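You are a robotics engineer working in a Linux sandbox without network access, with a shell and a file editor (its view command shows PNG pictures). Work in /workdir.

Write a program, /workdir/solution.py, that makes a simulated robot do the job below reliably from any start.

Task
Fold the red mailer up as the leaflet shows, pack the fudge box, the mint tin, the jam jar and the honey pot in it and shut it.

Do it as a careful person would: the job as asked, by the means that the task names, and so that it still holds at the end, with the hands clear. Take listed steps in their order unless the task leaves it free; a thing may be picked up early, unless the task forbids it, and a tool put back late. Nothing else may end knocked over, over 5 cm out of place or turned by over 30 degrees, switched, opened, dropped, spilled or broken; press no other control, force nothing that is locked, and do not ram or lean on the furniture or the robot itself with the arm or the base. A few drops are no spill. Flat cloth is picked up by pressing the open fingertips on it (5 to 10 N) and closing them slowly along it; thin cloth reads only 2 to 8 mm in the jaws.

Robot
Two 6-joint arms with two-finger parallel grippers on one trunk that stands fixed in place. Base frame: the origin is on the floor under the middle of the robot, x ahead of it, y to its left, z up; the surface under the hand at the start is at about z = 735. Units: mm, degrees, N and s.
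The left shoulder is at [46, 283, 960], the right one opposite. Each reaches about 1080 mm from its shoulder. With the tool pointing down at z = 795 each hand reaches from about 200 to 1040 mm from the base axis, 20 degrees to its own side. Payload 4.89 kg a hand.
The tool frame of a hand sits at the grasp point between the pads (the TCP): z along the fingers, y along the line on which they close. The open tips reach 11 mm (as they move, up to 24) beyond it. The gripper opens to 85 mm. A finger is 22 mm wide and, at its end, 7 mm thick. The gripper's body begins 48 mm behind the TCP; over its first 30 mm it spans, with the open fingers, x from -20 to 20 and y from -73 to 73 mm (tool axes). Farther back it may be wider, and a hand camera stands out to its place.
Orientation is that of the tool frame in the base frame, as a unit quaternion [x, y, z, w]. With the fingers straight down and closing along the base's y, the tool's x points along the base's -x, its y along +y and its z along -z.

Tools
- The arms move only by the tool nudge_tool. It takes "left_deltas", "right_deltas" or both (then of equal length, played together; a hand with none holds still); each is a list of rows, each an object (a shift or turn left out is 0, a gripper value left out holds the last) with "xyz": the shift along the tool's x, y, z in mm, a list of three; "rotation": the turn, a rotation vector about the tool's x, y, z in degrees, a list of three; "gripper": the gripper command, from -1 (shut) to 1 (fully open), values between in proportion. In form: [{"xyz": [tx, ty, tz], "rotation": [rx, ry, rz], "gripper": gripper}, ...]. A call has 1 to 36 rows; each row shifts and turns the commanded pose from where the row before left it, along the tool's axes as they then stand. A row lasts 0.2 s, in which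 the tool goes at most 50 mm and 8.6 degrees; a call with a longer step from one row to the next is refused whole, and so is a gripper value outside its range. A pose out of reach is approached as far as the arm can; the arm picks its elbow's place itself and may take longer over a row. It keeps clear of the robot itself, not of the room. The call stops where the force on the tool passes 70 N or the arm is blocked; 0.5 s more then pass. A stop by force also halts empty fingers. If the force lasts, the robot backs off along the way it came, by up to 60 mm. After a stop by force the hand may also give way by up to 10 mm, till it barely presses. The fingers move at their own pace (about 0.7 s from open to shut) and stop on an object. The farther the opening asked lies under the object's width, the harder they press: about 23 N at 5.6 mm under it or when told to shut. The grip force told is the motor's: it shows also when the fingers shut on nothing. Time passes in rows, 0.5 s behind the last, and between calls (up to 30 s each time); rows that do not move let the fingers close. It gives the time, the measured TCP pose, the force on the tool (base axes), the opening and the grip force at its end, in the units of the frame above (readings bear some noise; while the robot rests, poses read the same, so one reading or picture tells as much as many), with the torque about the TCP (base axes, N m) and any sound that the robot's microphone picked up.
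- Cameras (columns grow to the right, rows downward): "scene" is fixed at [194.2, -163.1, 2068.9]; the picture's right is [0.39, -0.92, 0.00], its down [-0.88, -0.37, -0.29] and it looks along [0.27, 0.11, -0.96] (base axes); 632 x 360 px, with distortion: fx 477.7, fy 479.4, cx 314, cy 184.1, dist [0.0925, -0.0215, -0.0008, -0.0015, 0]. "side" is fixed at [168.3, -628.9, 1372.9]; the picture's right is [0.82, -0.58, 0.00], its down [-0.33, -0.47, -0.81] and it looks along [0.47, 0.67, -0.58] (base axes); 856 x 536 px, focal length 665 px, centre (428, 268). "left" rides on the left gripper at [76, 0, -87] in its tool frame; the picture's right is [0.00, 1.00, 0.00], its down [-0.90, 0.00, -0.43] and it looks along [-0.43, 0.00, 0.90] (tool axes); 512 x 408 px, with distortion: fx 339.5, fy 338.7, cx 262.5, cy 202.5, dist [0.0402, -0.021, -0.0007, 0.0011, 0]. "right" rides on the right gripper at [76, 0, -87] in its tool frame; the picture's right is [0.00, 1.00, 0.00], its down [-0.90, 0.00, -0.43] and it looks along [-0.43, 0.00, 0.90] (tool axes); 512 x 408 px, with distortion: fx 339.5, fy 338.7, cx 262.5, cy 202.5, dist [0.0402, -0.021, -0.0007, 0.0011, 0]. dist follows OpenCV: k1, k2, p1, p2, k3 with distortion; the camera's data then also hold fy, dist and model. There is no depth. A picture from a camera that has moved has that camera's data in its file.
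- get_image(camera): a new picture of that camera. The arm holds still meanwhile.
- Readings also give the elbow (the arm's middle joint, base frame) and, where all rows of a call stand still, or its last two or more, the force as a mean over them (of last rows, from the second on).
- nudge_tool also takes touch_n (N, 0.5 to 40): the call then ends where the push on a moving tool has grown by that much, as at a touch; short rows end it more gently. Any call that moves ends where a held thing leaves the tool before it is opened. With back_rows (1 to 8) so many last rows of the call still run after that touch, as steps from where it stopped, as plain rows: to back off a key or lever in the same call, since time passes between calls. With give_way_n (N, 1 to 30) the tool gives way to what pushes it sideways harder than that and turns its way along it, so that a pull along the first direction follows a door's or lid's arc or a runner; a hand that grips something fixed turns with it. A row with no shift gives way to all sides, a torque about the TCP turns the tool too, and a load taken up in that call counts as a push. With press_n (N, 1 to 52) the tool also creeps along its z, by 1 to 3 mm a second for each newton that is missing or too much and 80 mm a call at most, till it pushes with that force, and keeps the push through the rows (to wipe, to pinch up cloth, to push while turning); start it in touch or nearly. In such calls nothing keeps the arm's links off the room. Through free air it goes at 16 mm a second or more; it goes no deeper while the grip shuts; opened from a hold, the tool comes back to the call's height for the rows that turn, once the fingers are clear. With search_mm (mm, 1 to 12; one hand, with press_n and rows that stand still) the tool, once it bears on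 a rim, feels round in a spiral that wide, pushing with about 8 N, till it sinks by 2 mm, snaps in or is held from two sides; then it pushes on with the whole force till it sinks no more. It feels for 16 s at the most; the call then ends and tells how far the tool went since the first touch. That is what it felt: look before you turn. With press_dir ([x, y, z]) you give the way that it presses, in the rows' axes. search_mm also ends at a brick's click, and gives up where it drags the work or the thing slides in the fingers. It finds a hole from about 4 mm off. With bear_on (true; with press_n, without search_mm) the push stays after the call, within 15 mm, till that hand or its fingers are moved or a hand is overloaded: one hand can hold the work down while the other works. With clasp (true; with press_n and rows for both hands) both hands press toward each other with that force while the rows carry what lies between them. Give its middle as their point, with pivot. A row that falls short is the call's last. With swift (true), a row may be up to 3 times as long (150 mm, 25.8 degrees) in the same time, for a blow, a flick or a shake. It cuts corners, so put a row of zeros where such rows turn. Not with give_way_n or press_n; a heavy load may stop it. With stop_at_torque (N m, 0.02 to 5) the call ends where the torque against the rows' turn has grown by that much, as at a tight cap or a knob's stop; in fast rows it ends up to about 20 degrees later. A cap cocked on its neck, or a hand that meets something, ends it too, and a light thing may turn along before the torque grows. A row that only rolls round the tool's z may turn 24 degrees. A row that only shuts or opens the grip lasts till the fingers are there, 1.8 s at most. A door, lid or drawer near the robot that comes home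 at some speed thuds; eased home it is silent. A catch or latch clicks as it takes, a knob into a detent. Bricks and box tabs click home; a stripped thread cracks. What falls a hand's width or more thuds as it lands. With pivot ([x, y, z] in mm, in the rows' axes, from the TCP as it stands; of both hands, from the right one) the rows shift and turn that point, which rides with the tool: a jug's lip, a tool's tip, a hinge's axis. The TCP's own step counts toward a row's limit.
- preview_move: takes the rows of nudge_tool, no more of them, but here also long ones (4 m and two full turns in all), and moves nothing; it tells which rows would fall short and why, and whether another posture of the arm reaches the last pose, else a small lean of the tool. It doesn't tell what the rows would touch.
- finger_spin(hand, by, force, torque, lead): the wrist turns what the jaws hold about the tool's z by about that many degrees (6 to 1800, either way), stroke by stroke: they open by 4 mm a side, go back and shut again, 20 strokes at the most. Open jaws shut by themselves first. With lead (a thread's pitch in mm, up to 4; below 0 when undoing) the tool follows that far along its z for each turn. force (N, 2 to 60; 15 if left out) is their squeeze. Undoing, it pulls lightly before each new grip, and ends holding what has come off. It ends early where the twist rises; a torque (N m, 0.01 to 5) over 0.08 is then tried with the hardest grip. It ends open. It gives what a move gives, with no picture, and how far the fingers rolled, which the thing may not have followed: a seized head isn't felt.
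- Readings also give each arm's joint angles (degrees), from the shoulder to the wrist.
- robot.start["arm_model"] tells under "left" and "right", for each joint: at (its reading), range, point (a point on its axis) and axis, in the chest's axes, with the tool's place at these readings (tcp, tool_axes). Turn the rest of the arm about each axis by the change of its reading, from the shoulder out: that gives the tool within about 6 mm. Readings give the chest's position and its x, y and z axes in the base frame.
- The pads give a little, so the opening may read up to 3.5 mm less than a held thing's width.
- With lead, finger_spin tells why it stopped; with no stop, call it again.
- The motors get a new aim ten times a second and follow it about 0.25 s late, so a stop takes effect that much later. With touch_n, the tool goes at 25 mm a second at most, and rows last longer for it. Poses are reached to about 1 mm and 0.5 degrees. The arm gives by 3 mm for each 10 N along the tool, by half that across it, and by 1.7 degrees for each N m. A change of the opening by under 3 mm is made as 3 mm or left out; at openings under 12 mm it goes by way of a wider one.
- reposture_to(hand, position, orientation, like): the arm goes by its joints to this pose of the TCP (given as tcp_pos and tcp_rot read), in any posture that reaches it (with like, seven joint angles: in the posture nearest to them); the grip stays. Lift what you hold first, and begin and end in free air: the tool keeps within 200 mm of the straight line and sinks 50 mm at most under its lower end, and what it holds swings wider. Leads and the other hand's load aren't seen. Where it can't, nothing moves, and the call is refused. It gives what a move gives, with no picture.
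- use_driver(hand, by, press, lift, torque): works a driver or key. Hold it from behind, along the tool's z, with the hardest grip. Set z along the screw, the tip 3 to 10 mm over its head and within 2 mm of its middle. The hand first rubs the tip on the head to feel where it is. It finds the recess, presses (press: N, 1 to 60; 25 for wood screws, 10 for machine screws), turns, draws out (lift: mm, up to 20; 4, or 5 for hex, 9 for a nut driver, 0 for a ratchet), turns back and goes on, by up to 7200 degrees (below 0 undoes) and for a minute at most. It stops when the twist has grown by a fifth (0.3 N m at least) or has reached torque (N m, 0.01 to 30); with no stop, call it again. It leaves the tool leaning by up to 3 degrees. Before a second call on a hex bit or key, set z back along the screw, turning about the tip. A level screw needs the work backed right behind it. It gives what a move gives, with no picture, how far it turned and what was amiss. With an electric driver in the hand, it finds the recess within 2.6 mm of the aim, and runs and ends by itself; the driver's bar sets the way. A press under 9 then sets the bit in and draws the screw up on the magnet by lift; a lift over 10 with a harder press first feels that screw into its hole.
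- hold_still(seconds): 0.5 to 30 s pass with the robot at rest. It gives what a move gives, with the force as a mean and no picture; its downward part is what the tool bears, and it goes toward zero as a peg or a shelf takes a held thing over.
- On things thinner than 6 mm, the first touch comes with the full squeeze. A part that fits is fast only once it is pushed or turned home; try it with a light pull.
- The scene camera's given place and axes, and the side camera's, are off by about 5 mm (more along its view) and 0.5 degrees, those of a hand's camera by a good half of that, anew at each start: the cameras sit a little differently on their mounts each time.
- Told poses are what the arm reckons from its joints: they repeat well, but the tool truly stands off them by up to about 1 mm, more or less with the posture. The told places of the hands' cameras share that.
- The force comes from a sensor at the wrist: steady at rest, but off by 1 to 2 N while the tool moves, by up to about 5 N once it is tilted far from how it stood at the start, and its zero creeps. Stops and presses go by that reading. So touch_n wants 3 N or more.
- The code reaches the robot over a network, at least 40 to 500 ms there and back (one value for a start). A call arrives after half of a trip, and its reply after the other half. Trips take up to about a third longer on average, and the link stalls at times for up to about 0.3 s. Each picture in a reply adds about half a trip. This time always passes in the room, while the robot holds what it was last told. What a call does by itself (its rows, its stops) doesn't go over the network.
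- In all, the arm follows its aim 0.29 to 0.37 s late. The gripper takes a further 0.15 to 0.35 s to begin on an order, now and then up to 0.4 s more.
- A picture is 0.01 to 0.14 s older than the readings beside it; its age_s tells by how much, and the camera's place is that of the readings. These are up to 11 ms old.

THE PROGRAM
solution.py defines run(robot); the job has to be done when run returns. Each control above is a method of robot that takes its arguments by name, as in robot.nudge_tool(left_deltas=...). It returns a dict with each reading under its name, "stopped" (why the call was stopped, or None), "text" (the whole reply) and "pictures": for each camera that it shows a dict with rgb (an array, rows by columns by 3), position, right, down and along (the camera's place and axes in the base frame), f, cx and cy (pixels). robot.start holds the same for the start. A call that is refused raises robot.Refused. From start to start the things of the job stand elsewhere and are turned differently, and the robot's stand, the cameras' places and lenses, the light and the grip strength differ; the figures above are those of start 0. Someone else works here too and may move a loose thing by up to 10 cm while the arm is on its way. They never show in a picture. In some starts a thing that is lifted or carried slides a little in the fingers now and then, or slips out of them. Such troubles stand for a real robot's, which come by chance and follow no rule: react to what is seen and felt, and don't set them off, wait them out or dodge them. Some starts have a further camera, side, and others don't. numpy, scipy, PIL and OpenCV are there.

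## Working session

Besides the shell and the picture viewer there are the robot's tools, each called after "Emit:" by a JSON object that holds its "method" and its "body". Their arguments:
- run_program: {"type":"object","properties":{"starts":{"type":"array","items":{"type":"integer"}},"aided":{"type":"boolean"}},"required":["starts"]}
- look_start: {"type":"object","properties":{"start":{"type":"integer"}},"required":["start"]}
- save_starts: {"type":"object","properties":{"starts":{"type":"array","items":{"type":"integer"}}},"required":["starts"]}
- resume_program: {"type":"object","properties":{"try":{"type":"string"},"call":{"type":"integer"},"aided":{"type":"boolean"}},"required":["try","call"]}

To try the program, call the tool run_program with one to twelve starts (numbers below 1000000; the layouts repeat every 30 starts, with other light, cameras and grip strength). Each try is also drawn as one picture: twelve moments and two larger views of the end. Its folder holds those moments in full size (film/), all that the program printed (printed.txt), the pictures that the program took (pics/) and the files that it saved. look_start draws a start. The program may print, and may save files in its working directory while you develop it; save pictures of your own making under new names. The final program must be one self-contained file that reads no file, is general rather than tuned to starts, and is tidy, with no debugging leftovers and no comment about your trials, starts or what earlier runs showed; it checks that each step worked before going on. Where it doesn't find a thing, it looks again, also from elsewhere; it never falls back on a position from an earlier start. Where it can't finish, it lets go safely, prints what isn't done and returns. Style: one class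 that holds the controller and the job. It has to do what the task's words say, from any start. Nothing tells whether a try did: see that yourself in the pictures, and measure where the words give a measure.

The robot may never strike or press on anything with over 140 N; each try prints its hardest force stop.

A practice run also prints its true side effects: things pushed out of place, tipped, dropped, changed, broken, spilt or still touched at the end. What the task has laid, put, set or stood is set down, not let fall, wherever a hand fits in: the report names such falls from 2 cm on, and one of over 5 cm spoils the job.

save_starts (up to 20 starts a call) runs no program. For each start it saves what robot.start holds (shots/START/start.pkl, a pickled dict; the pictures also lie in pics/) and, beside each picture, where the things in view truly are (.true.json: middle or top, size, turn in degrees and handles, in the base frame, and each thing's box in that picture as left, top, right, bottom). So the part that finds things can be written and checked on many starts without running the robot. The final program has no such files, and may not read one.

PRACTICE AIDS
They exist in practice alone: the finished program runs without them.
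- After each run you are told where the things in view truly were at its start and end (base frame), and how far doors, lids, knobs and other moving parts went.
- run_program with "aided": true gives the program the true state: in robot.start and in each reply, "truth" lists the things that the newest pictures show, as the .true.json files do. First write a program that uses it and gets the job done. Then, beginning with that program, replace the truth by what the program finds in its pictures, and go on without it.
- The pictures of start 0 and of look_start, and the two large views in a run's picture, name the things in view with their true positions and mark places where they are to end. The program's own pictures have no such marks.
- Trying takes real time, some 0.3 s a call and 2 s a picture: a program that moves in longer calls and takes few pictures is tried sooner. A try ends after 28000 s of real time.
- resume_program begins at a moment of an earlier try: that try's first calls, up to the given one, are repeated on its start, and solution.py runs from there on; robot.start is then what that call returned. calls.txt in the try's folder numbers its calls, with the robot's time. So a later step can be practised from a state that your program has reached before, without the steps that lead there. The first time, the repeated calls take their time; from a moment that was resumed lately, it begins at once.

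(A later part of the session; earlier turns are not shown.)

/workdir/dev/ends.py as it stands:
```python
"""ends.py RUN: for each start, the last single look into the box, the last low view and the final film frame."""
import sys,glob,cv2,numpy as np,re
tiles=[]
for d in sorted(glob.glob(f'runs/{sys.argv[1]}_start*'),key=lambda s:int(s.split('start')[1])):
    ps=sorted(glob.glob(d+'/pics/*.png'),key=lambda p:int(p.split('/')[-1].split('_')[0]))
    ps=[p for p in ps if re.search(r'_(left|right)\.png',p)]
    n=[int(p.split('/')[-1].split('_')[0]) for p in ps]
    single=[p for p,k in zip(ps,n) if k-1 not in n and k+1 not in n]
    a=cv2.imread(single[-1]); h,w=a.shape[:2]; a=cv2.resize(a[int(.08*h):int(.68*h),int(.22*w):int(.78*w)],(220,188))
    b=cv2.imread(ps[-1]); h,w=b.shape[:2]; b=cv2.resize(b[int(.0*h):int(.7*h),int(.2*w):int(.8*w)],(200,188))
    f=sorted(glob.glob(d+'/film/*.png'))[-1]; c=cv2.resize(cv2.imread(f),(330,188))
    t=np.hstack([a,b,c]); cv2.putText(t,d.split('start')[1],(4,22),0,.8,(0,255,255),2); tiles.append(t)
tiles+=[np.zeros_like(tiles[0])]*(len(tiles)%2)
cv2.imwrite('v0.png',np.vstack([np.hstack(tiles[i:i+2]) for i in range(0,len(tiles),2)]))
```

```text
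truly, at the end (base frame, mm): red mailer middle [589.0, -69.0, 736.0], turned -92.0 degrees; fudge box middle [562.0, -84.0, 749.0], turned 88.0 degrees; red mailer inside top [593.0, -69.0, 738.0], turned -92.0 degrees; mint tin middle [619.0, -44.0, 750.0], turned -160.0 degrees; jam jar middle [619.0, -105.0, 756.0], turned 67.0 degrees; honey pot middle [566.0, -23.0, 756.0], turned 99.0 degrees; red mailer left wall top middle [592.0, 26.0, 800.0], turned to 87.4 degrees (shut 90.0, open 0.0); red mailer right wall top middle [585.0, -164.0, 800.0], turned to 86.0 degrees (shut 90.0, open 0.0); red mailer left outer wall middle [592.0, 30.0, 768.0], turned to 89.6 degrees (shut 90.0, open 0.0); red mailer right outer wall middle [585.0, -167.0, 768.0], turned to 89.6 degrees (shut 90.0, open 0.0); red mailer left front ear middle [558.0, 28.0, 767.0], turned to 89.5 degrees (shut 90.0, open 0.0); red mailer left inner wall middle [592.0, 23.0, 769.0], turned to 91.9 degrees (shut 90.0, open 0.0); red mailer right inner wall middle [585.0, -160.0, 769.0], turned to 93.3 degrees (shut 90.0, open 0.0); red mailer right front ear middle [551.0, -162.0, 767.0], turned to 89.5 degrees (shut 90.0, open 0.0); red mailer left lid wing middle [592.0, 17.0, 774.0], turned to 93.0 degrees (shut 90.0, open 0.0); red mailer right lid wing middle [586.0, -155.0, 774.0], turned to 92.4 degrees (shut 90.0, open 0.0)
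truly, parts that move: red mailer right inner wall turns from 90 (shut) to 0 (open) degrees: 0 at the start, 0 to 137.4 on the way, 93.3 at the end; red mailer right wall top turns from 90 (shut) to 0 (open) degrees: 0 at the start, 0 to 87.7 on the way, 86 at the end; red mailer right back ear turns from 90 (shut) to 0 (open) degrees: 0 at the start, -38 to 166.6 on the way, 89.8 at the end; red mailer right outer wall turns from 90 (shut) to 0 (open) degrees: 0 at the start, 0 to 90.5 on the way, 89.6 at the end; red mailer left front ear turns from 90 (shut) to 0 (open) degrees: -0 at the start, -28.4 to 167.4 on the way, 89.5 at the end; red mailer right lid wing turns from 90 (shut) to 0 (open) degrees: 0 at the start, 0 to 159.5 on the way, 92.4 at the end; red mailer left inner wall turns from 90 (shut) to 0 (open) degrees: 0 at the start, 0 to 139.2 on the way, 91.9 at the end; red mailer left wall top turns from 90 (shut) to 0 (open) degrees: 0 at the start, -0.6 to 89.6 on the way, 87.4 at the end
The mailer is folded, packed and shut.

start 1238: the program ran to its end; ended at 841 s after 363 calls; force stops 0; side effects: none; picture: runs/083_start1238/film.png
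truly, at the start (base frame, mm): red mailer middle [634.0, -87.0, 736.0], turned -23.0 degrees; fudge box middle [445.0, -455.0, 746.0], turned 163.0 degrees; red mailer inside top [636.0, -84.0, 738.0], turned -23.0 degrees; mint tin middle [758.0, -290.0, 747.0], turned -76.0 degrees; jam jar middle [659.0, 313.0, 753.0], turned -14.0 degrees; honey pot middle [509.0, 289.0, 753.0], turned -89.0 degrees; red mailer right front ear middle [711.0, -220.0, 736.0], turned to -0.0 degrees (shut 90.0, open 0.0); red mailer front wall middle [598.0, -173.0, 736.0], turned to 0.0 degrees (shut 90.0, open 0.0); red mailer left lid wing middle [606.0, 127.0, 736.0], turned to 0.0 degrees (shut 90.0, open 0.0); red mailer left back ear middle [558.0, 45.0, 736.0], turned to 0.0 degrees (shut 90.0, open 0.0); red mailer left front ear middle [486.0, -123.0, 736.0], turned to -0.0 degrees (shut 90.0, open 0.0); red mailer right outer wall middle [754.0, -139.0, 736.0], turned to 0.0 degrees (shut 90.0, open 0.0); red mailer lid middle [707.0, 82.0, 736.0], turned to -0.0 degrees (shut 90.0, open 0.0); red mailer left inner wall middle [451.0, -9.0, 736.0], turned to 0.0 degrees (shut 90.0, open 0.0); red mailer left wall top middle [483.0, -22.0, 736.0], turned to 0.0 degrees (shut 90.0, open 0.0); red mailer right wall top middle [786.0, -152.0, 736.0], turned to 0.0 degrees (shut 90.0, open 0.0)
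truly, at the end (base frame, mm): red mailer middle [503.0, -10.0, 736.0], turned -90.0 degrees; fudge box middle [475.0, -25.0, 749.0], turned 90.0 degrees; red mailer inside top [507.0, -10.0, 738.0], turned -90.0 degrees; mint tin middle [533.0, 17.0, 750.0], turned -78.0 degrees; jam jar middle [533.0, -43.0, 756.0], turned -14.0 degrees; honey pot middle [480.0, 37.0, 756.0], turned -89.0 degrees; red mailer right wall top middle [502.0, -105.0, 800.0], turned to 84.0 degrees (shut 90.0, open 0.0); red mailer left wall top middle [503.0, 85.0, 799.0], turned to 91.4 degrees (shut 90.0, open 0.0); red mailer right outer wall middle [502.0, -108.0, 768.0], turned to 89.6 degrees (shut 90.0, open 0.0); red mailer left outer wall middle [503.0, 89.0, 768.0], turned to 89.6 degrees (shut 90.0, open 0.0); red mailer left front ear middle [469.0, 85.0, 767.0], turned to 89.5 degrees (shut 90.0, open 0.0); red mailer right front ear middle [468.0, -105.0, 767.0], turned to 90.0 degrees (shut 90.0, open 0.0); red mailer right inner wall middle [502.0, -101.0, 769.0], turned to 95.3 degrees (shut 90.0, open 0.0); red mailer left inner wall middle [503.0, 82.0, 768.0], turned to 88.0 degrees (shut 90.0, open 0.0); red mailer right lid wing middle [503.0, -96.0, 774.0], turned to 91.9 degrees (shut 90.0, open 0.0); red mailer left lid wing middle [504.0, 76.0, 774.0], turned to 92.1 degrees (shut 90.0, open 0.0)
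truly, parts that move: red mailer right front ear turns from 90 (shut) to 0 (open) degrees: -0 at the start, -27.2 to 166.5 on the way, 90 at the end; red mailer front wall turns from 90 (shut) to 0 (open) degrees: 0 at the start, 0 to 147.8 on the way, 89.3 at the end; red mailer left lid wing turns from 90 (shut) to 0 (open) degrees: 0 at the start, -1.6 to 159.7 on the way, 92.1 at the end; red mailer left back ear turns from 90 (shut) to 0 (open) degrees: 0 at the start, -40.7 to 165.3 on the way, 89.5 at the end; red mailer left front ear turns from 90 (shut) to 0 (open) degrees: -0 at the start, -27.2 to 168.1 on the way, 89.5 at the end; red mailer right outer wall turns from 90 (shut) to 0 (open) degrees: 0 at the start, 0 to 90.5 on the way, 89.6 at the end; red mailer lid turns from 90 (shut) to 0 (open) degrees: -0 at the start, -20.2 to 91.1 on the way, 91.1 at the end; red mailer left inner wall turns from 90 (shut) to 0 (open) degrees: 0 at the start, 0 to 139.4 on the way, 88 at the end
The mailer is folded, packed and shut.

start 4567: the program ran to its end; ended at 921 s after 384 calls; force stops 0; side effects: none; picture: runs/083_start4567/film.png
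truly, at the start (base frame, mm): red mailer middle [498.0, -9.0, 736.0], turned 30.0 degrees; fudge box middle [586.0, -204.0, 746.0], turned -63.0 degrees; red mailer inside top [496.0, -6.0, 738.0], turned 30.0 degrees; mint tin middle [455.0, -291.0, 747.0], turned 105.0 degrees; jam jar middle [627.0, 448.0, 753.0], turned -176.0 degrees; honey pot middle [603.0, 355.0, 753.0], turned 7.0 degrees; red mailer right lid wing middle [502.0, 207.0, 736.0], turned to 0.0 degrees (shut 90.0, open 0.0); red mailer front wall middle [545.0, -89.0, 736.0], turned to 0.0 degrees (shut 90.0, open 0.0); red mailer left front ear middle [438.0, -150.0, 736.0], turned to -0.0 degrees (shut 90.0, open 0.0); red mailer tuck flap middle [363.0, 227.0, 736.0], turned to -0.0 degrees (shut 90.0, open 0.0); red mailer right back ear middle [559.0, 131.0, 736.0], turned to 0.0 degrees (shut 90.0, open 0.0); red mailer lid middle [407.0, 151.0, 736.0], turned to -0.0 degrees (shut 90.0, open 0.0); red mailer right front ear middle [650.0, -28.0, 736.0], turned to -0.0 degrees (shut 90.0, open 0.0); red mailer left outer wall middle [386.0, -74.0, 736.0], turned to 0.0 degrees (shut 90.0, open 0.0); red mailer left wall top middle [355.0, -91.0, 736.0], turned to 0.0 degrees (shut 90.0, open 0.0); red mailer back wall middle [452.0, 72.0, 736.0], turned to -0.0 degrees (shut 90.0, open 0.0)
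truly, at the end (base frame, mm): red mailer middle [516.0, 5.0, 736.0], turned -89.0 degrees; fudge box middle [490.0, -11.0, 749.0], turned -89.0 degrees; red mailer inside top [520.0, 5.0, 738.0], turned -89.0 degrees; mint tin middle [544.0, 32.0, 750.0], turned 164.0 degrees; jam jar middle [548.0, -30.0, 756.0], turned -175.0 degrees; honey pot middle [494.0, 50.0, 756.0], turned -23.0 degrees; red mailer left wall top middle [515.0, 100.0, 800.0], turned to 90.1 degrees (shut 90.0, open 0.0); red mailer right wall top middle [517.0, -90.0, 800.0], turned to 86.7 degrees (shut 90.0, open 0.0); red mailer left outer wall middle [515.0, 104.0, 768.0], turned to 89.6 degrees (shut 90.0, open 0.0); red mailer right outer wall middle [517.0, -93.0, 768.0], turned to 89.6 degrees (shut 90.0, open 0.0); red mailer left front ear middle [481.0, 100.0, 767.0], turned to 89.5 degrees (shut 90.0, open 0.0); red mailer left inner wall middle [515.0, 97.0, 768.0], turned to 89.2 degrees (shut 90.0, open 0.0); red mailer right front ear middle [483.0, -90.0, 767.0], turned to 90.0 degrees (shut 90.0, open 0.0); red mailer left lid wing middle [516.0, 91.0, 774.0], turned to 91.8 degrees (shut 90.0, open 0.0); red mailer right inner wall middle [517.0, -86.0, 769.0], turned to 92.6 degrees (shut 90.0, open 0.0); red mailer left back ear middle [549.0, 101.0, 766.0], turned to 89.6 degrees (shut 90.0, open 0.0)
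truly, parts that move: red mailer right lid wing turns from 90 (shut) to 0 (open) degrees: 0 at the start, 0 to 158.3 on the way, 91.8 at the end; red mailer front wall turns from 90 (shut) to 0 (open) degrees: 0 at the start, 0 to 150.2 on the way, 89.3 at the end; red mailer left front ear turns from 90 (shut) to 0 (open) degrees: -0 at the start, -34.4 to 168.6 on the way, 89.5 at the end; red mailer tuck flap turns from 90 (shut) to 0 (open) degrees: -0 at the start, -22.4 to 109.7 on the way, 88.4 at the end; red mailer right back ear turns from 90 (shut) to 0 (open) degrees: 0 at the start, -50.9 to 163.9 on the way, 90.1 at the end; red mailer lid turns from 90 (shut) to 0 (open) degrees: -0 at the start, -19.7 to 91.2 on the way, 91.2 at the end; red mailer right front ear turns from 90 (shut) to 0 (open) degrees: -0 at the start, -34.4 to 168.2 on the way, 90 at the end; red mailer left outer wall turns from 90 (shut) to 0 (open) degrees: 0 at the start, -1.9 to 90.5 on the way, 89.6 at the end
The mailer is folded, packed and shut.

start 31339: the program ran to its end; ended at 754 s after 353 calls; force stops 0; side effects: none; picture: runs/083_start31339/film.png
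truly, at the start (base frame, mm): red mailer middle [710.0, -22.0, 736.0], turned -18.0 degrees; fudge box middle [613.0, -210.0, 746.0], turned -46.0 degrees; red mailer inside top [711.0, -18.0, 738.0], turned -18.0 degrees; mint tin middle [621.0, -400.0, 747.0], turned -156.0 degrees; jam jar middle [515.0, 185.0, 753.0], turned 122.0 degrees; honey pot middle [528.0, 480.0, 753.0], turned -130.0 degrees; red mailer left lid wing middle [662.0, 189.0, 736.0], turned to 0.0 degrees (shut 90.0, open 0.0); red mailer left back ear middle [622.0, 103.0, 736.0], turned to 0.0 degrees (shut 90.0, open 0.0); red mailer tuck flap middle [794.0, 237.0, 736.0], turned to -0.0 degrees (shut 90.0, open 0.0); red mailer front wall middle [681.0, -110.0, 736.0], turned to 0.0 degrees (shut 90.0, open 0.0); red mailer lid middle [767.0, 154.0, 736.0], turned to -0.0 degrees (shut 90.0, open 0.0); red mailer left inner wall middle [521.0, 40.0, 736.0], turned to 0.0 degrees (shut 90.0, open 0.0); red mailer right front ear middle [798.0, -147.0, 736.0], turned to -0.0 degrees (shut 90.0, open 0.0); red mailer left wall top middle [553.0, 29.0, 736.0], turned to 0.0 degrees (shut 90.0, open 0.0); red mailer left outer wall middle [586.0, 18.0, 736.0], turned to 0.0 degrees (shut 90.0, open 0.0); red mailer back wall middle [739.0, 67.0, 736.0], turned to -0.0 degrees (shut 90.0, open 0.0)
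truly, at the end (base frame, mm): red mailer middle [541.0, -25.0, 736.0], turned -92.0 degrees; fudge box middle [515.0, -39.0, 749.0], turned -92.0 degrees; red mailer inside top [545.0, -25.0, 738.0], turned -92.0 degrees; mint tin middle [571.0, 0.0, 750.0], turned -155.0 degrees; jam jar middle [570.0, -63.0, 756.0], turned 119.0 degrees; honey pot middle [520.0, 22.0, 756.0], turned -132.0 degrees; red mailer left wall top middle [544.0, 71.0, 800.0], turned to 87.7 degrees (shut 90.0, open 0.0); red mailer right wall top middle [539.0, -120.0, 800.0], turned to 86.9 degrees (shut 90.0, open 0.0); red mailer left outer wall middle [544.0, 74.0, 768.0], turned to 89.6 degrees (shut 90.0, open 0.0); red mailer right outer wall middle [538.0, -123.0, 768.0], turned to 89.6 degrees (shut 90.0, open 0.0); red mailer left front ear middle [510.0, 72.0, 767.0], turned to 89.5 degrees (shut 90.0, open 0.0); red mailer left inner wall middle [544.0, 67.0, 769.0], turned to 91.7 degrees (shut 90.0, open 0.0); red mailer left lid wing middle [545.0, 62.0, 774.0], turned to 91.9 degrees (shut 90.0, open 0.0); red mailer right front ear middle [504.0, -118.0, 767.0], turned to 89.8 degrees (shut 90.0, open 0.0); red mailer right inner wall middle [539.0, -116.0, 769.0], turned to 92.4 degrees (shut 90.0, open 0.0); red mailer right lid wing middle [540.0, -111.0, 774.0], turned to 91.6 degrees (shut 90.0, open 0.0)
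truly, parts that move: red mailer left lid wing turns from 90 (shut) to 0 (open) degrees: 0 at the start, -1.5 to 158.9 on the way, 91.9 at the end; red mailer left back ear turns from 90 (shut) to 0 (open) degrees: 0 at the start, -42.9 to 163.9 on the way, 89.9 at the end; red mailer tuck flap turns from 90 (shut) to 0 (open) degrees: -0 at the start, -22.9 to 111.5 on the way, 88.1 at the end; red mailer front wall turns from 90 (shut) to 0 (open) degrees: 0 at the start, 0 to 148.5 on the way, 89.3 at the end; red mailer lid turns from 90 (shut) to 0 (open) degrees: -0 at the start, -20.2 to 91.5 on the way, 91.4 at the end; red mailer left inner wall turns from 90 (shut) to 0 (open) degrees: 0 at the start, 0 to 137.1 on the way, 91.7 at the end; red mailer right front ear turns from 90 (shut) to 0 (open) degrees: -0 at the start, -28.1 to 168.1 on the way, 89.8 at the end; red mailer left wall top turns from 90 (shut) to 0 (open) degrees: 0 at the start, -0.7 to 89.8 on the way, 87.7 at the end
The mailer is folded, packed and shut.

start 90002: the program ran to its end; ended at 811 s after 359 calls; force stops 0; side effects: none; picture: runs/083_start90002/film.png
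truly, at the start (base frame, mm): red mailer middle [613.0, 68.0, 736.0], turned -81.0 degrees; fudge box middle [650.0, -288.0, 746.0], turned 8.0 degrees; red mailer inside top [617.0, 69.0, 738.0], turned -81.0 degrees; mint tin middle [505.0, -169.0, 747.0], turned -34.0 degrees; jam jar middle [618.0, 381.0, 753.0], turned 127.0 degrees; honey pot middle [487.0, 344.0, 753.0], turned 47.0 degrees; red mailer right inner wall middle [644.0, -129.0, 736.0], turned to 0.0 degrees (shut 90.0, open 0.0); red mailer right wall top middle [639.0, -95.0, 736.0], turned to 0.0 degrees (shut 90.0, open 0.0); red mailer right outer wall middle [634.0, -60.0, 736.0], turned to 0.0 degrees (shut 90.0, open 0.0); red mailer right front ear middle [542.0, -67.0, 736.0], turned to -0.0 degrees (shut 90.0, open 0.0); red mailer left inner wall middle [583.0, 265.0, 736.0], turned to 0.0 degrees (shut 90.0, open 0.0); red mailer left back ear middle [685.0, 203.0, 736.0], turned to 0.0 degrees (shut 90.0, open 0.0); red mailer left wall top middle [588.0, 231.0, 736.0], turned to 0.0 degrees (shut 90.0, open 0.0); red mailer right back ear middle [723.0, -39.0, 736.0], turned to 0.0 degrees (shut 90.0, open 0.0); red mailer left outer wall middle [593.0, 197.0, 736.0], turned to 0.0 degrees (shut 90.0, open 0.0); red mailer left lid wing middle [779.0, 206.0, 736.0], turned to 0.0 degrees (shut 90.0, open 0.0)
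truly, at the end (base frame, mm): red mailer middle [548.0, -22.0, 736.0], turned -91.0 degrees; fudge box middle [520.0, -38.0, 749.0], turned 89.0 degrees; red mailer inside top [552.0, -22.0, 738.0], turned -91.0 degrees; mint tin middle [579.0, 4.0, 750.0], turned 10.0 degrees; jam jar middle [575.0, -57.0, 756.0], turned 126.0 degrees; honey pot middle [523.0, 24.0, 756.0], turned 45.0 degrees; red mailer left wall top middle [550.0, 73.0, 800.0], turned to 87.4 degrees (shut 90.0, open 0.0); red mailer right wall top middle [547.0, -117.0, 800.0], turned to 84.6 degrees (shut 90.0, open 0.0); red mailer left outer wall middle [550.0, 77.0, 768.0], turned to 89.6 degrees (shut 90.0, open 0.0); red mailer right outer wall middle [547.0, -120.0, 768.0], turned to 89.6 degrees (shut 90.0, open 0.0); red mailer left front ear middle [515.0, 74.0, 767.0], turned to 89.5 degrees (shut 90.0, open 0.0); red mailer right front ear middle [513.0, -116.0, 767.0], turned to 89.7 degrees (shut 90.0, open 0.0); red mailer left inner wall middle [550.0, 70.0, 769.0], turned to 92.0 degrees (shut 90.0, open 0.0); red mailer right inner wall middle [547.0, -113.0, 769.0], turned to 94.7 degrees (shut 90.0, open 0.0); red mailer left lid wing middle [550.0, 64.0, 774.0], turned to 92.9 degrees (shut 90.0, open 0.0); red mailer right lid wing middle [548.0, -108.0, 774.0], turned to 92.4 degrees (shut 90.0, open 0.0)
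truly, parts that move: red mailer right inner wall turns from 90 (shut) to 0 (open) degrees: 0 at the start, 0 to 139.1 on the way, 94.7 at the end; red mailer right wall top turns from 90 (shut) to 0 (open) degrees: 0 at the start, 0 to 86.3 on the way, 84.6 at the end; red mailer right outer wall turns from 90 (shut) to 0 (open) degrees: 0 at the start, 0 to 90.5 on the way, 89.6 at the end; red mailer right front ear turns from 90 (shut) to 0 (open) degrees: -0 at the start, -30.8 to 168.1 on the way, 89.7 at the end; red mailer left inner wall turns from 90 (shut) to 0 (open) degrees: 0 at the start, 0 to 139.2 on the way, 92 at the end; red mailer left back ear turns from 90 (shut) to 0 (open) degrees: 0 at the start, -42.2 to 166.4 on the way, 90 at the end; red mailer left wall top turns from 90 (shut) to 0 (open) degrees: 0 at the start, -0.6 to 89.5 on the way, 87.4 at the end; red mailer right back ear turns from 90 (shut) to 0 (open) degrees: 0 at the start, -42.2 to 166.1 on the way, 89.7 at the end
The mailer is folded, packed and shut.

start 500005: the program ran to its end; ended at 939 s after 361 calls; force stops 0; side effects: none; picture: runs/083_start500005/film.png
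truly, at the start (base frame, mm): red mailer middle [426.0, -87.0, 736.0], turned -104.0 degrees; fudge box middle [613.0, -439.0, 746.0], turned 48.0 degrees; red mailer inside top [430.0, -88.0, 738.0], turned -104.0 degrees; mint tin middle [496.0, -324.0, 747.0], turned 178.0 degrees; jam jar middle [363.0, 159.0, 753.0], turned 170.0 degrees; honey pot middle [412.0, 335.0, 753.0], turned -172.0 degrees; red mailer right lid wing middle [579.0, -238.0, 736.0], turned to 0.0 degrees (shut 90.0, open 0.0); red mailer left inner wall middle [474.0, 107.0, 736.0], turned to 0.0 degrees (shut 90.0, open 0.0); red mailer left wall top middle [465.0, 73.0, 736.0], turned to 0.0 degrees (shut 90.0, open 0.0); red mailer left back ear middle [544.0, 10.0, 736.0], turned to 0.0 degrees (shut 90.0, open 0.0); red mailer left outer wall middle [457.0, 40.0, 736.0], turned to 0.0 degrees (shut 90.0, open 0.0); red mailer tuck flap middle [690.0, -152.0, 736.0], turned to -0.0 degrees (shut 90.0, open 0.0); red mailer left lid wing middle [632.0, -24.0, 736.0], turned to 0.0 degrees (shut 90.0, open 0.0); red mailer right back ear middle [486.0, -228.0, 736.0], turned to 0.0 degrees (shut 90.0, open 0.0); red mailer left front ear middle [366.0, 54.0, 736.0], turned to -0.0 degrees (shut 90.0, open 0.0); red mailer lid middle [605.0, -131.0, 736.0], turned to -0.0 degrees (shut 90.0, open 0.0)
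truly, at the end (base frame, mm): red mailer middle [513.0, -67.0, 736.0], turned -92.0 degrees; fudge box middle [486.0, -81.0, 749.0], turned 88.0 degrees; red mailer inside top [517.0, -67.0, 738.0], turned -92.0 degrees; mint tin middle [543.0, -41.0, 750.0], turned 131.0 degrees; jam jar middle [540.0, -104.0, 756.0], turned 168.0 degrees; honey pot middle [492.0, -19.0, 756.0], turned -174.0 degrees; red mailer right wall top middle [509.0, -162.0, 800.0], turned to 83.4 degrees (shut 90.0, open 0.0); red mailer left wall top middle [516.0, 28.0, 800.0], turned to 86.5 degrees (shut 90.0, open 0.0); red mailer right outer wall middle [509.0, -165.0, 768.0], turned to 89.6 degrees (shut 90.0, open 0.0); red mailer left outer wall middle [517.0, 32.0, 768.0], turned to 89.6 degrees (shut 90.0, open 0.0); red mailer left front ear middle [482.0, 30.0, 767.0], turned to 89.5 degrees (shut 90.0, open 0.0); red mailer right inner wall middle [509.0, -158.0, 769.0], turned to 95.9 degrees (shut 90.0, open 0.0); red mailer right lid wing middle [510.0, -153.0, 774.0], turned to 92.2 degrees (shut 90.0, open 0.0); red mailer left inner wall middle [516.0, 25.0, 769.0], turned to 92.8 degrees (shut 90.0, open 0.0); red mailer left lid wing middle [516.0, 19.0, 774.0], turned to 91.7 degrees (shut 90.0, open 0.0); red mailer left back ear middle [550.0, 27.0, 766.0], turned to 89.6 degrees (shut 90.0, open 0.0)
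truly, parts that move: red mailer right lid wing turns from 90 (shut) to 0 (open) degrees: 0 at the start, 0 to 158.6 on the way, 92.2 at the end; red mailer left inner wall turns from 90 (shut) to 0 (open) degrees: 0 at the start, 0 to 139.1 on the way, 92.8 at the end; red mailer left wall top turns from 90 (shut) to 0 (open) degrees: 0 at the start, -0.6 to 88.6 on the way, 86.5 at the end; red mailer left back ear turns from 90 (shut) to 0 (open) degrees: 0 at the start, -50.2 to 164.8 on the way, 89.6 at the end; red mailer left outer wall turns from 90 (shut) to 0 (open) degrees: 0 at the start, -1.2 to 90.5 on the way, 89.6 at the end; red mailer tuck flap turns from 90 (shut) to 0 (open) degrees: -0 at the start, -23.3 to 111.3 on the way, 88.4 at the end; red mailer left lid wing turns from 90 (shut) to 0 (open) degrees: 0 at the start, -1.6 to 157.6 on the way, 91.7 at the end; red mailer right back ear turns from 90 (shut) to 0 (open) degrees: 0 at the start, -50.2 to 164.3 on the way, 90.1 at the end
The mailer is folded, packed and shut.

start 777766: the program ran to its end; ended at 979 s after 375 calls; force stops 0; side effects: none; picture: runs/083_start777766/film.png
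truly, at the start (base frame, mm): red mailer middle [558.0, 52.0, 736.0], turned -82.0 degrees; fudge box middle [451.0, -223.0, 746.0], turned -34.0 degrees; red mailer inside top [562.0, 52.0, 738.0], turned -82.0 degrees; mint tin middle [655.0, -218.0, 747.0], turned -59.0 degrees; jam jar middle [442.0, 316.0, 753.0], turned -74.0 degrees; honey pot middle [731.0, 263.0, 753.0], turned -3.0 degrees; red mailer right inner wall middle [584.0, -146.0, 736.0], turned to 0.0 degrees (shut 90.0, open 0.0); red mailer right wall top middle [580.0, -112.0, 736.0], turned to 0.0 degrees (shut 90.0, open 0.0); red mailer right outer wall middle [575.0, -77.0, 736.0], turned to 0.0 degrees (shut 90.0, open 0.0); red mailer right back ear middle [665.0, -57.0, 736.0], turned to 0.0 degrees (shut 90.0, open 0.0); red mailer right front ear middle [483.0, -82.0, 736.0], turned to -0.0 degrees (shut 90.0, open 0.0); red mailer left back ear middle [632.0, 185.0, 736.0], turned to 0.0 degrees (shut 90.0, open 0.0); red mailer left inner wall middle [531.0, 249.0, 736.0], turned to 0.0 degrees (shut 90.0, open 0.0); red mailer left wall top middle [536.0, 215.0, 736.0], turned to 0.0 degrees (shut 90.0, open 0.0); red mailer left lid wing middle [727.0, 186.0, 736.0], turned to 0.0 degrees (shut 90.0, open 0.0); red mailer left outer wall middle [540.0, 180.0, 736.0], turned to 0.0 degrees (shut 90.0, open 0.0)
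truly, at the end (base frame, mm): red mailer middle [504.0, 2.0, 736.0], turned -90.0 degrees; fudge box middle [477.0, -15.0, 749.0], turned -90.0 degrees; red mailer inside top [508.0, 2.0, 738.0], turned -90.0 degrees; mint tin middle [533.0, 26.0, 750.0], turned -63.0 degrees; jam jar middle [534.0, -34.0, 756.0], turned -134.0 degrees; honey pot middle [481.0, 47.0, 756.0], turned -3.0 degrees; red mailer left wall top middle [505.0, 97.0, 800.0], turned to 85.5 degrees (shut 90.0, open 0.0); red mailer right wall top middle [503.0, -94.0, 800.0], turned to 87.3 degrees (shut 90.0, open 0.0); red mailer left outer wall middle [505.0, 100.0, 768.0], turned to 89.6 degrees (shut 90.0, open 0.0); red mailer right outer wall middle [503.0, -97.0, 768.0], turned to 89.6 degrees (shut 90.0, open 0.0); red mailer left front ear middle [470.0, 97.0, 767.0], turned to 89.5 degrees (shut 90.0, open 0.0); red mailer left inner wall middle [505.0, 93.0, 769.0], turned to 93.8 degrees (shut 90.0, open 0.0); red mailer right front ear middle [469.0, -93.0, 767.0], turned to 90.0 degrees (shut 90.0, open 0.0); red mailer left lid wing middle [505.0, 87.0, 774.0], turned to 92.9 degrees (shut 90.0, open 0.0); red mailer right inner wall middle [503.0, -90.0, 769.0], turned to 92.1 degrees (shut 90.0, open 0.0); red mailer right lid wing middle [504.0, -84.0, 774.0], turned to 92.2 degrees (shut 90.0, open 0.0)
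truly, parts that move: red mailer right inner wall turns from 90 (shut) to 0 (open) degrees: 0 at the start, -0.1 to 138.6 on the way, 92.1 at the end; red mailer right wall top turns from 90 (shut) to 0 (open) degrees: 0 at the start, -0.1 to 88.9 on the way, 87.3 at the end; red mailer right outer wall turns from 90 (shut) to 0 (open) degrees: 0 at the start, -0.2 to 90.6 on the way, 89.6 at the end; red mailer right back ear turns from 90 (shut) to 0 (open) degrees: 0 at the start, -47 to 164.6 on the way, 90 at the end; red mailer right front ear turns from 90 (shut) to 0 (open) degrees: -0 at the start, -37.6 to 169.3 on the way, 90 at the end; red mailer left back ear turns from 90 (shut) to 0 (open) degrees: 0 at the start, -47 to 165.1 on the way, 89.6 at the end; red mailer left inner wall turns from 90 (shut) to 0 (open) degrees: 0 at the start, 0 to 139.1 on the way, 93.8 at the end; red mailer left wall top turns from 90 (shut) to 0 (open) degrees: 0 at the start, -0.6 to 87.4 on the way, 85.5 at the end
The mailer is folded, packed and shut.
```

```bash
cd /workdir && python3 dev/ends.py 083; cat runs/083_start*/printed.txt | sort | uniq -c; cmp solution.py dev/final_083.py && cmp solution.py runs/083_start222/solution.py && echo same
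```

```text
     12 The mailer is folded, packed and shut.
same
```

View /workdir/v0.png

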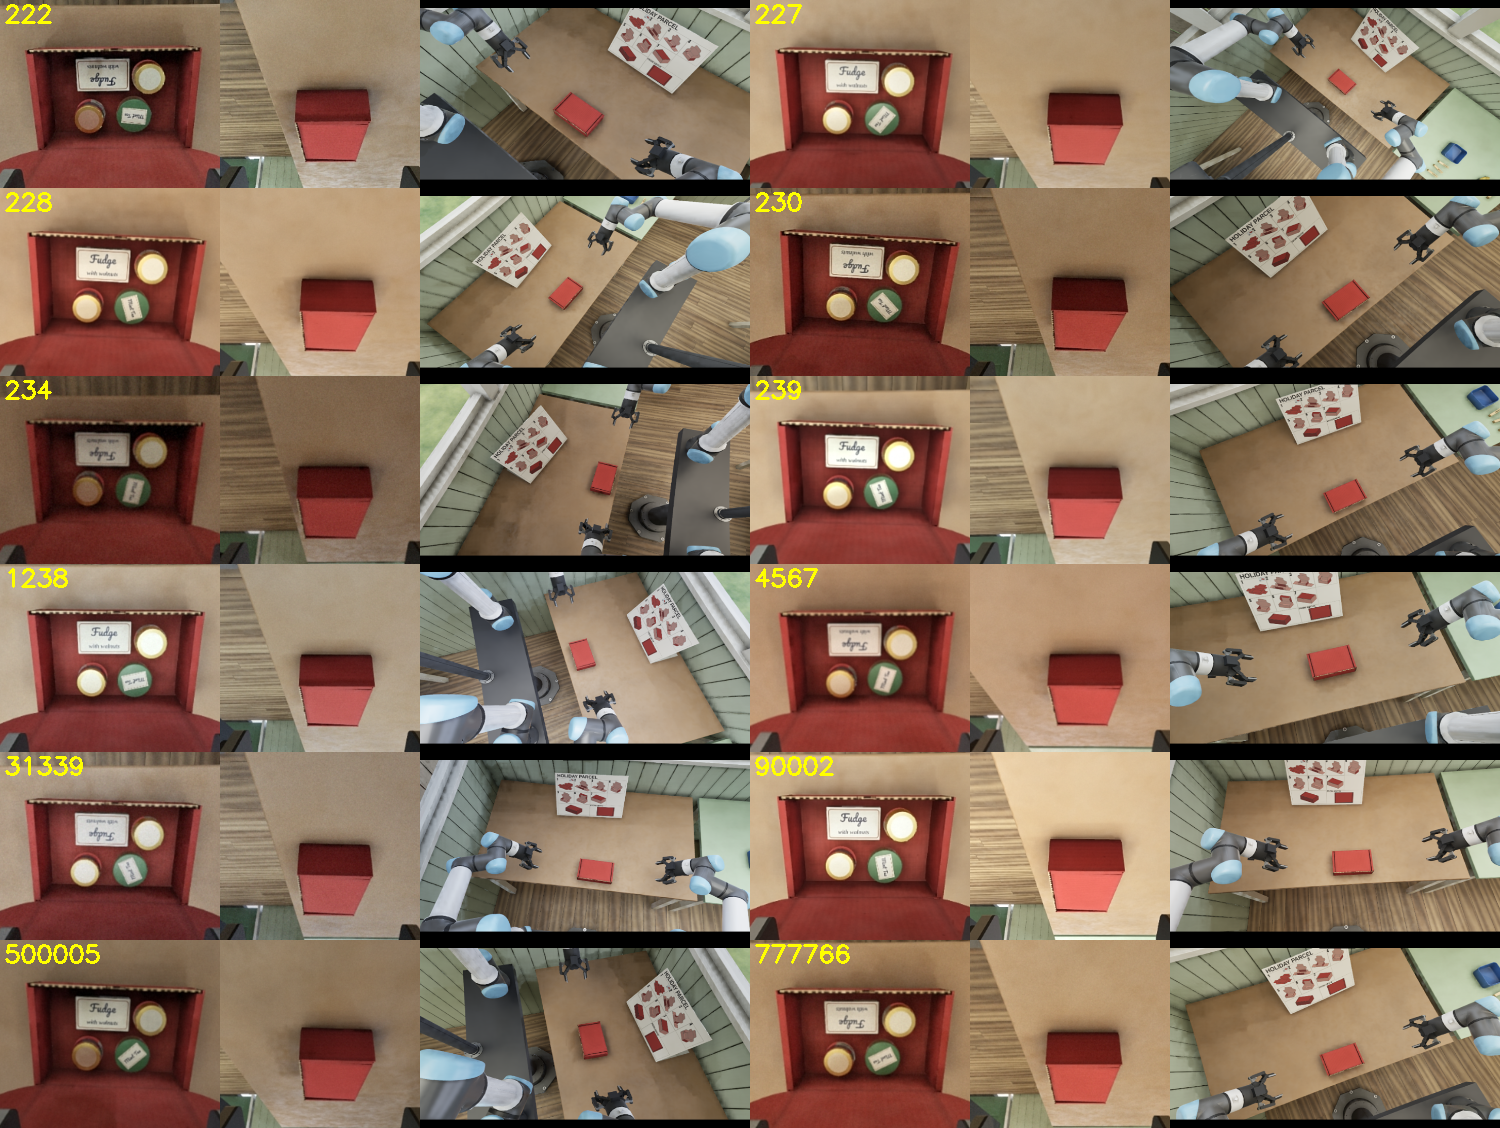

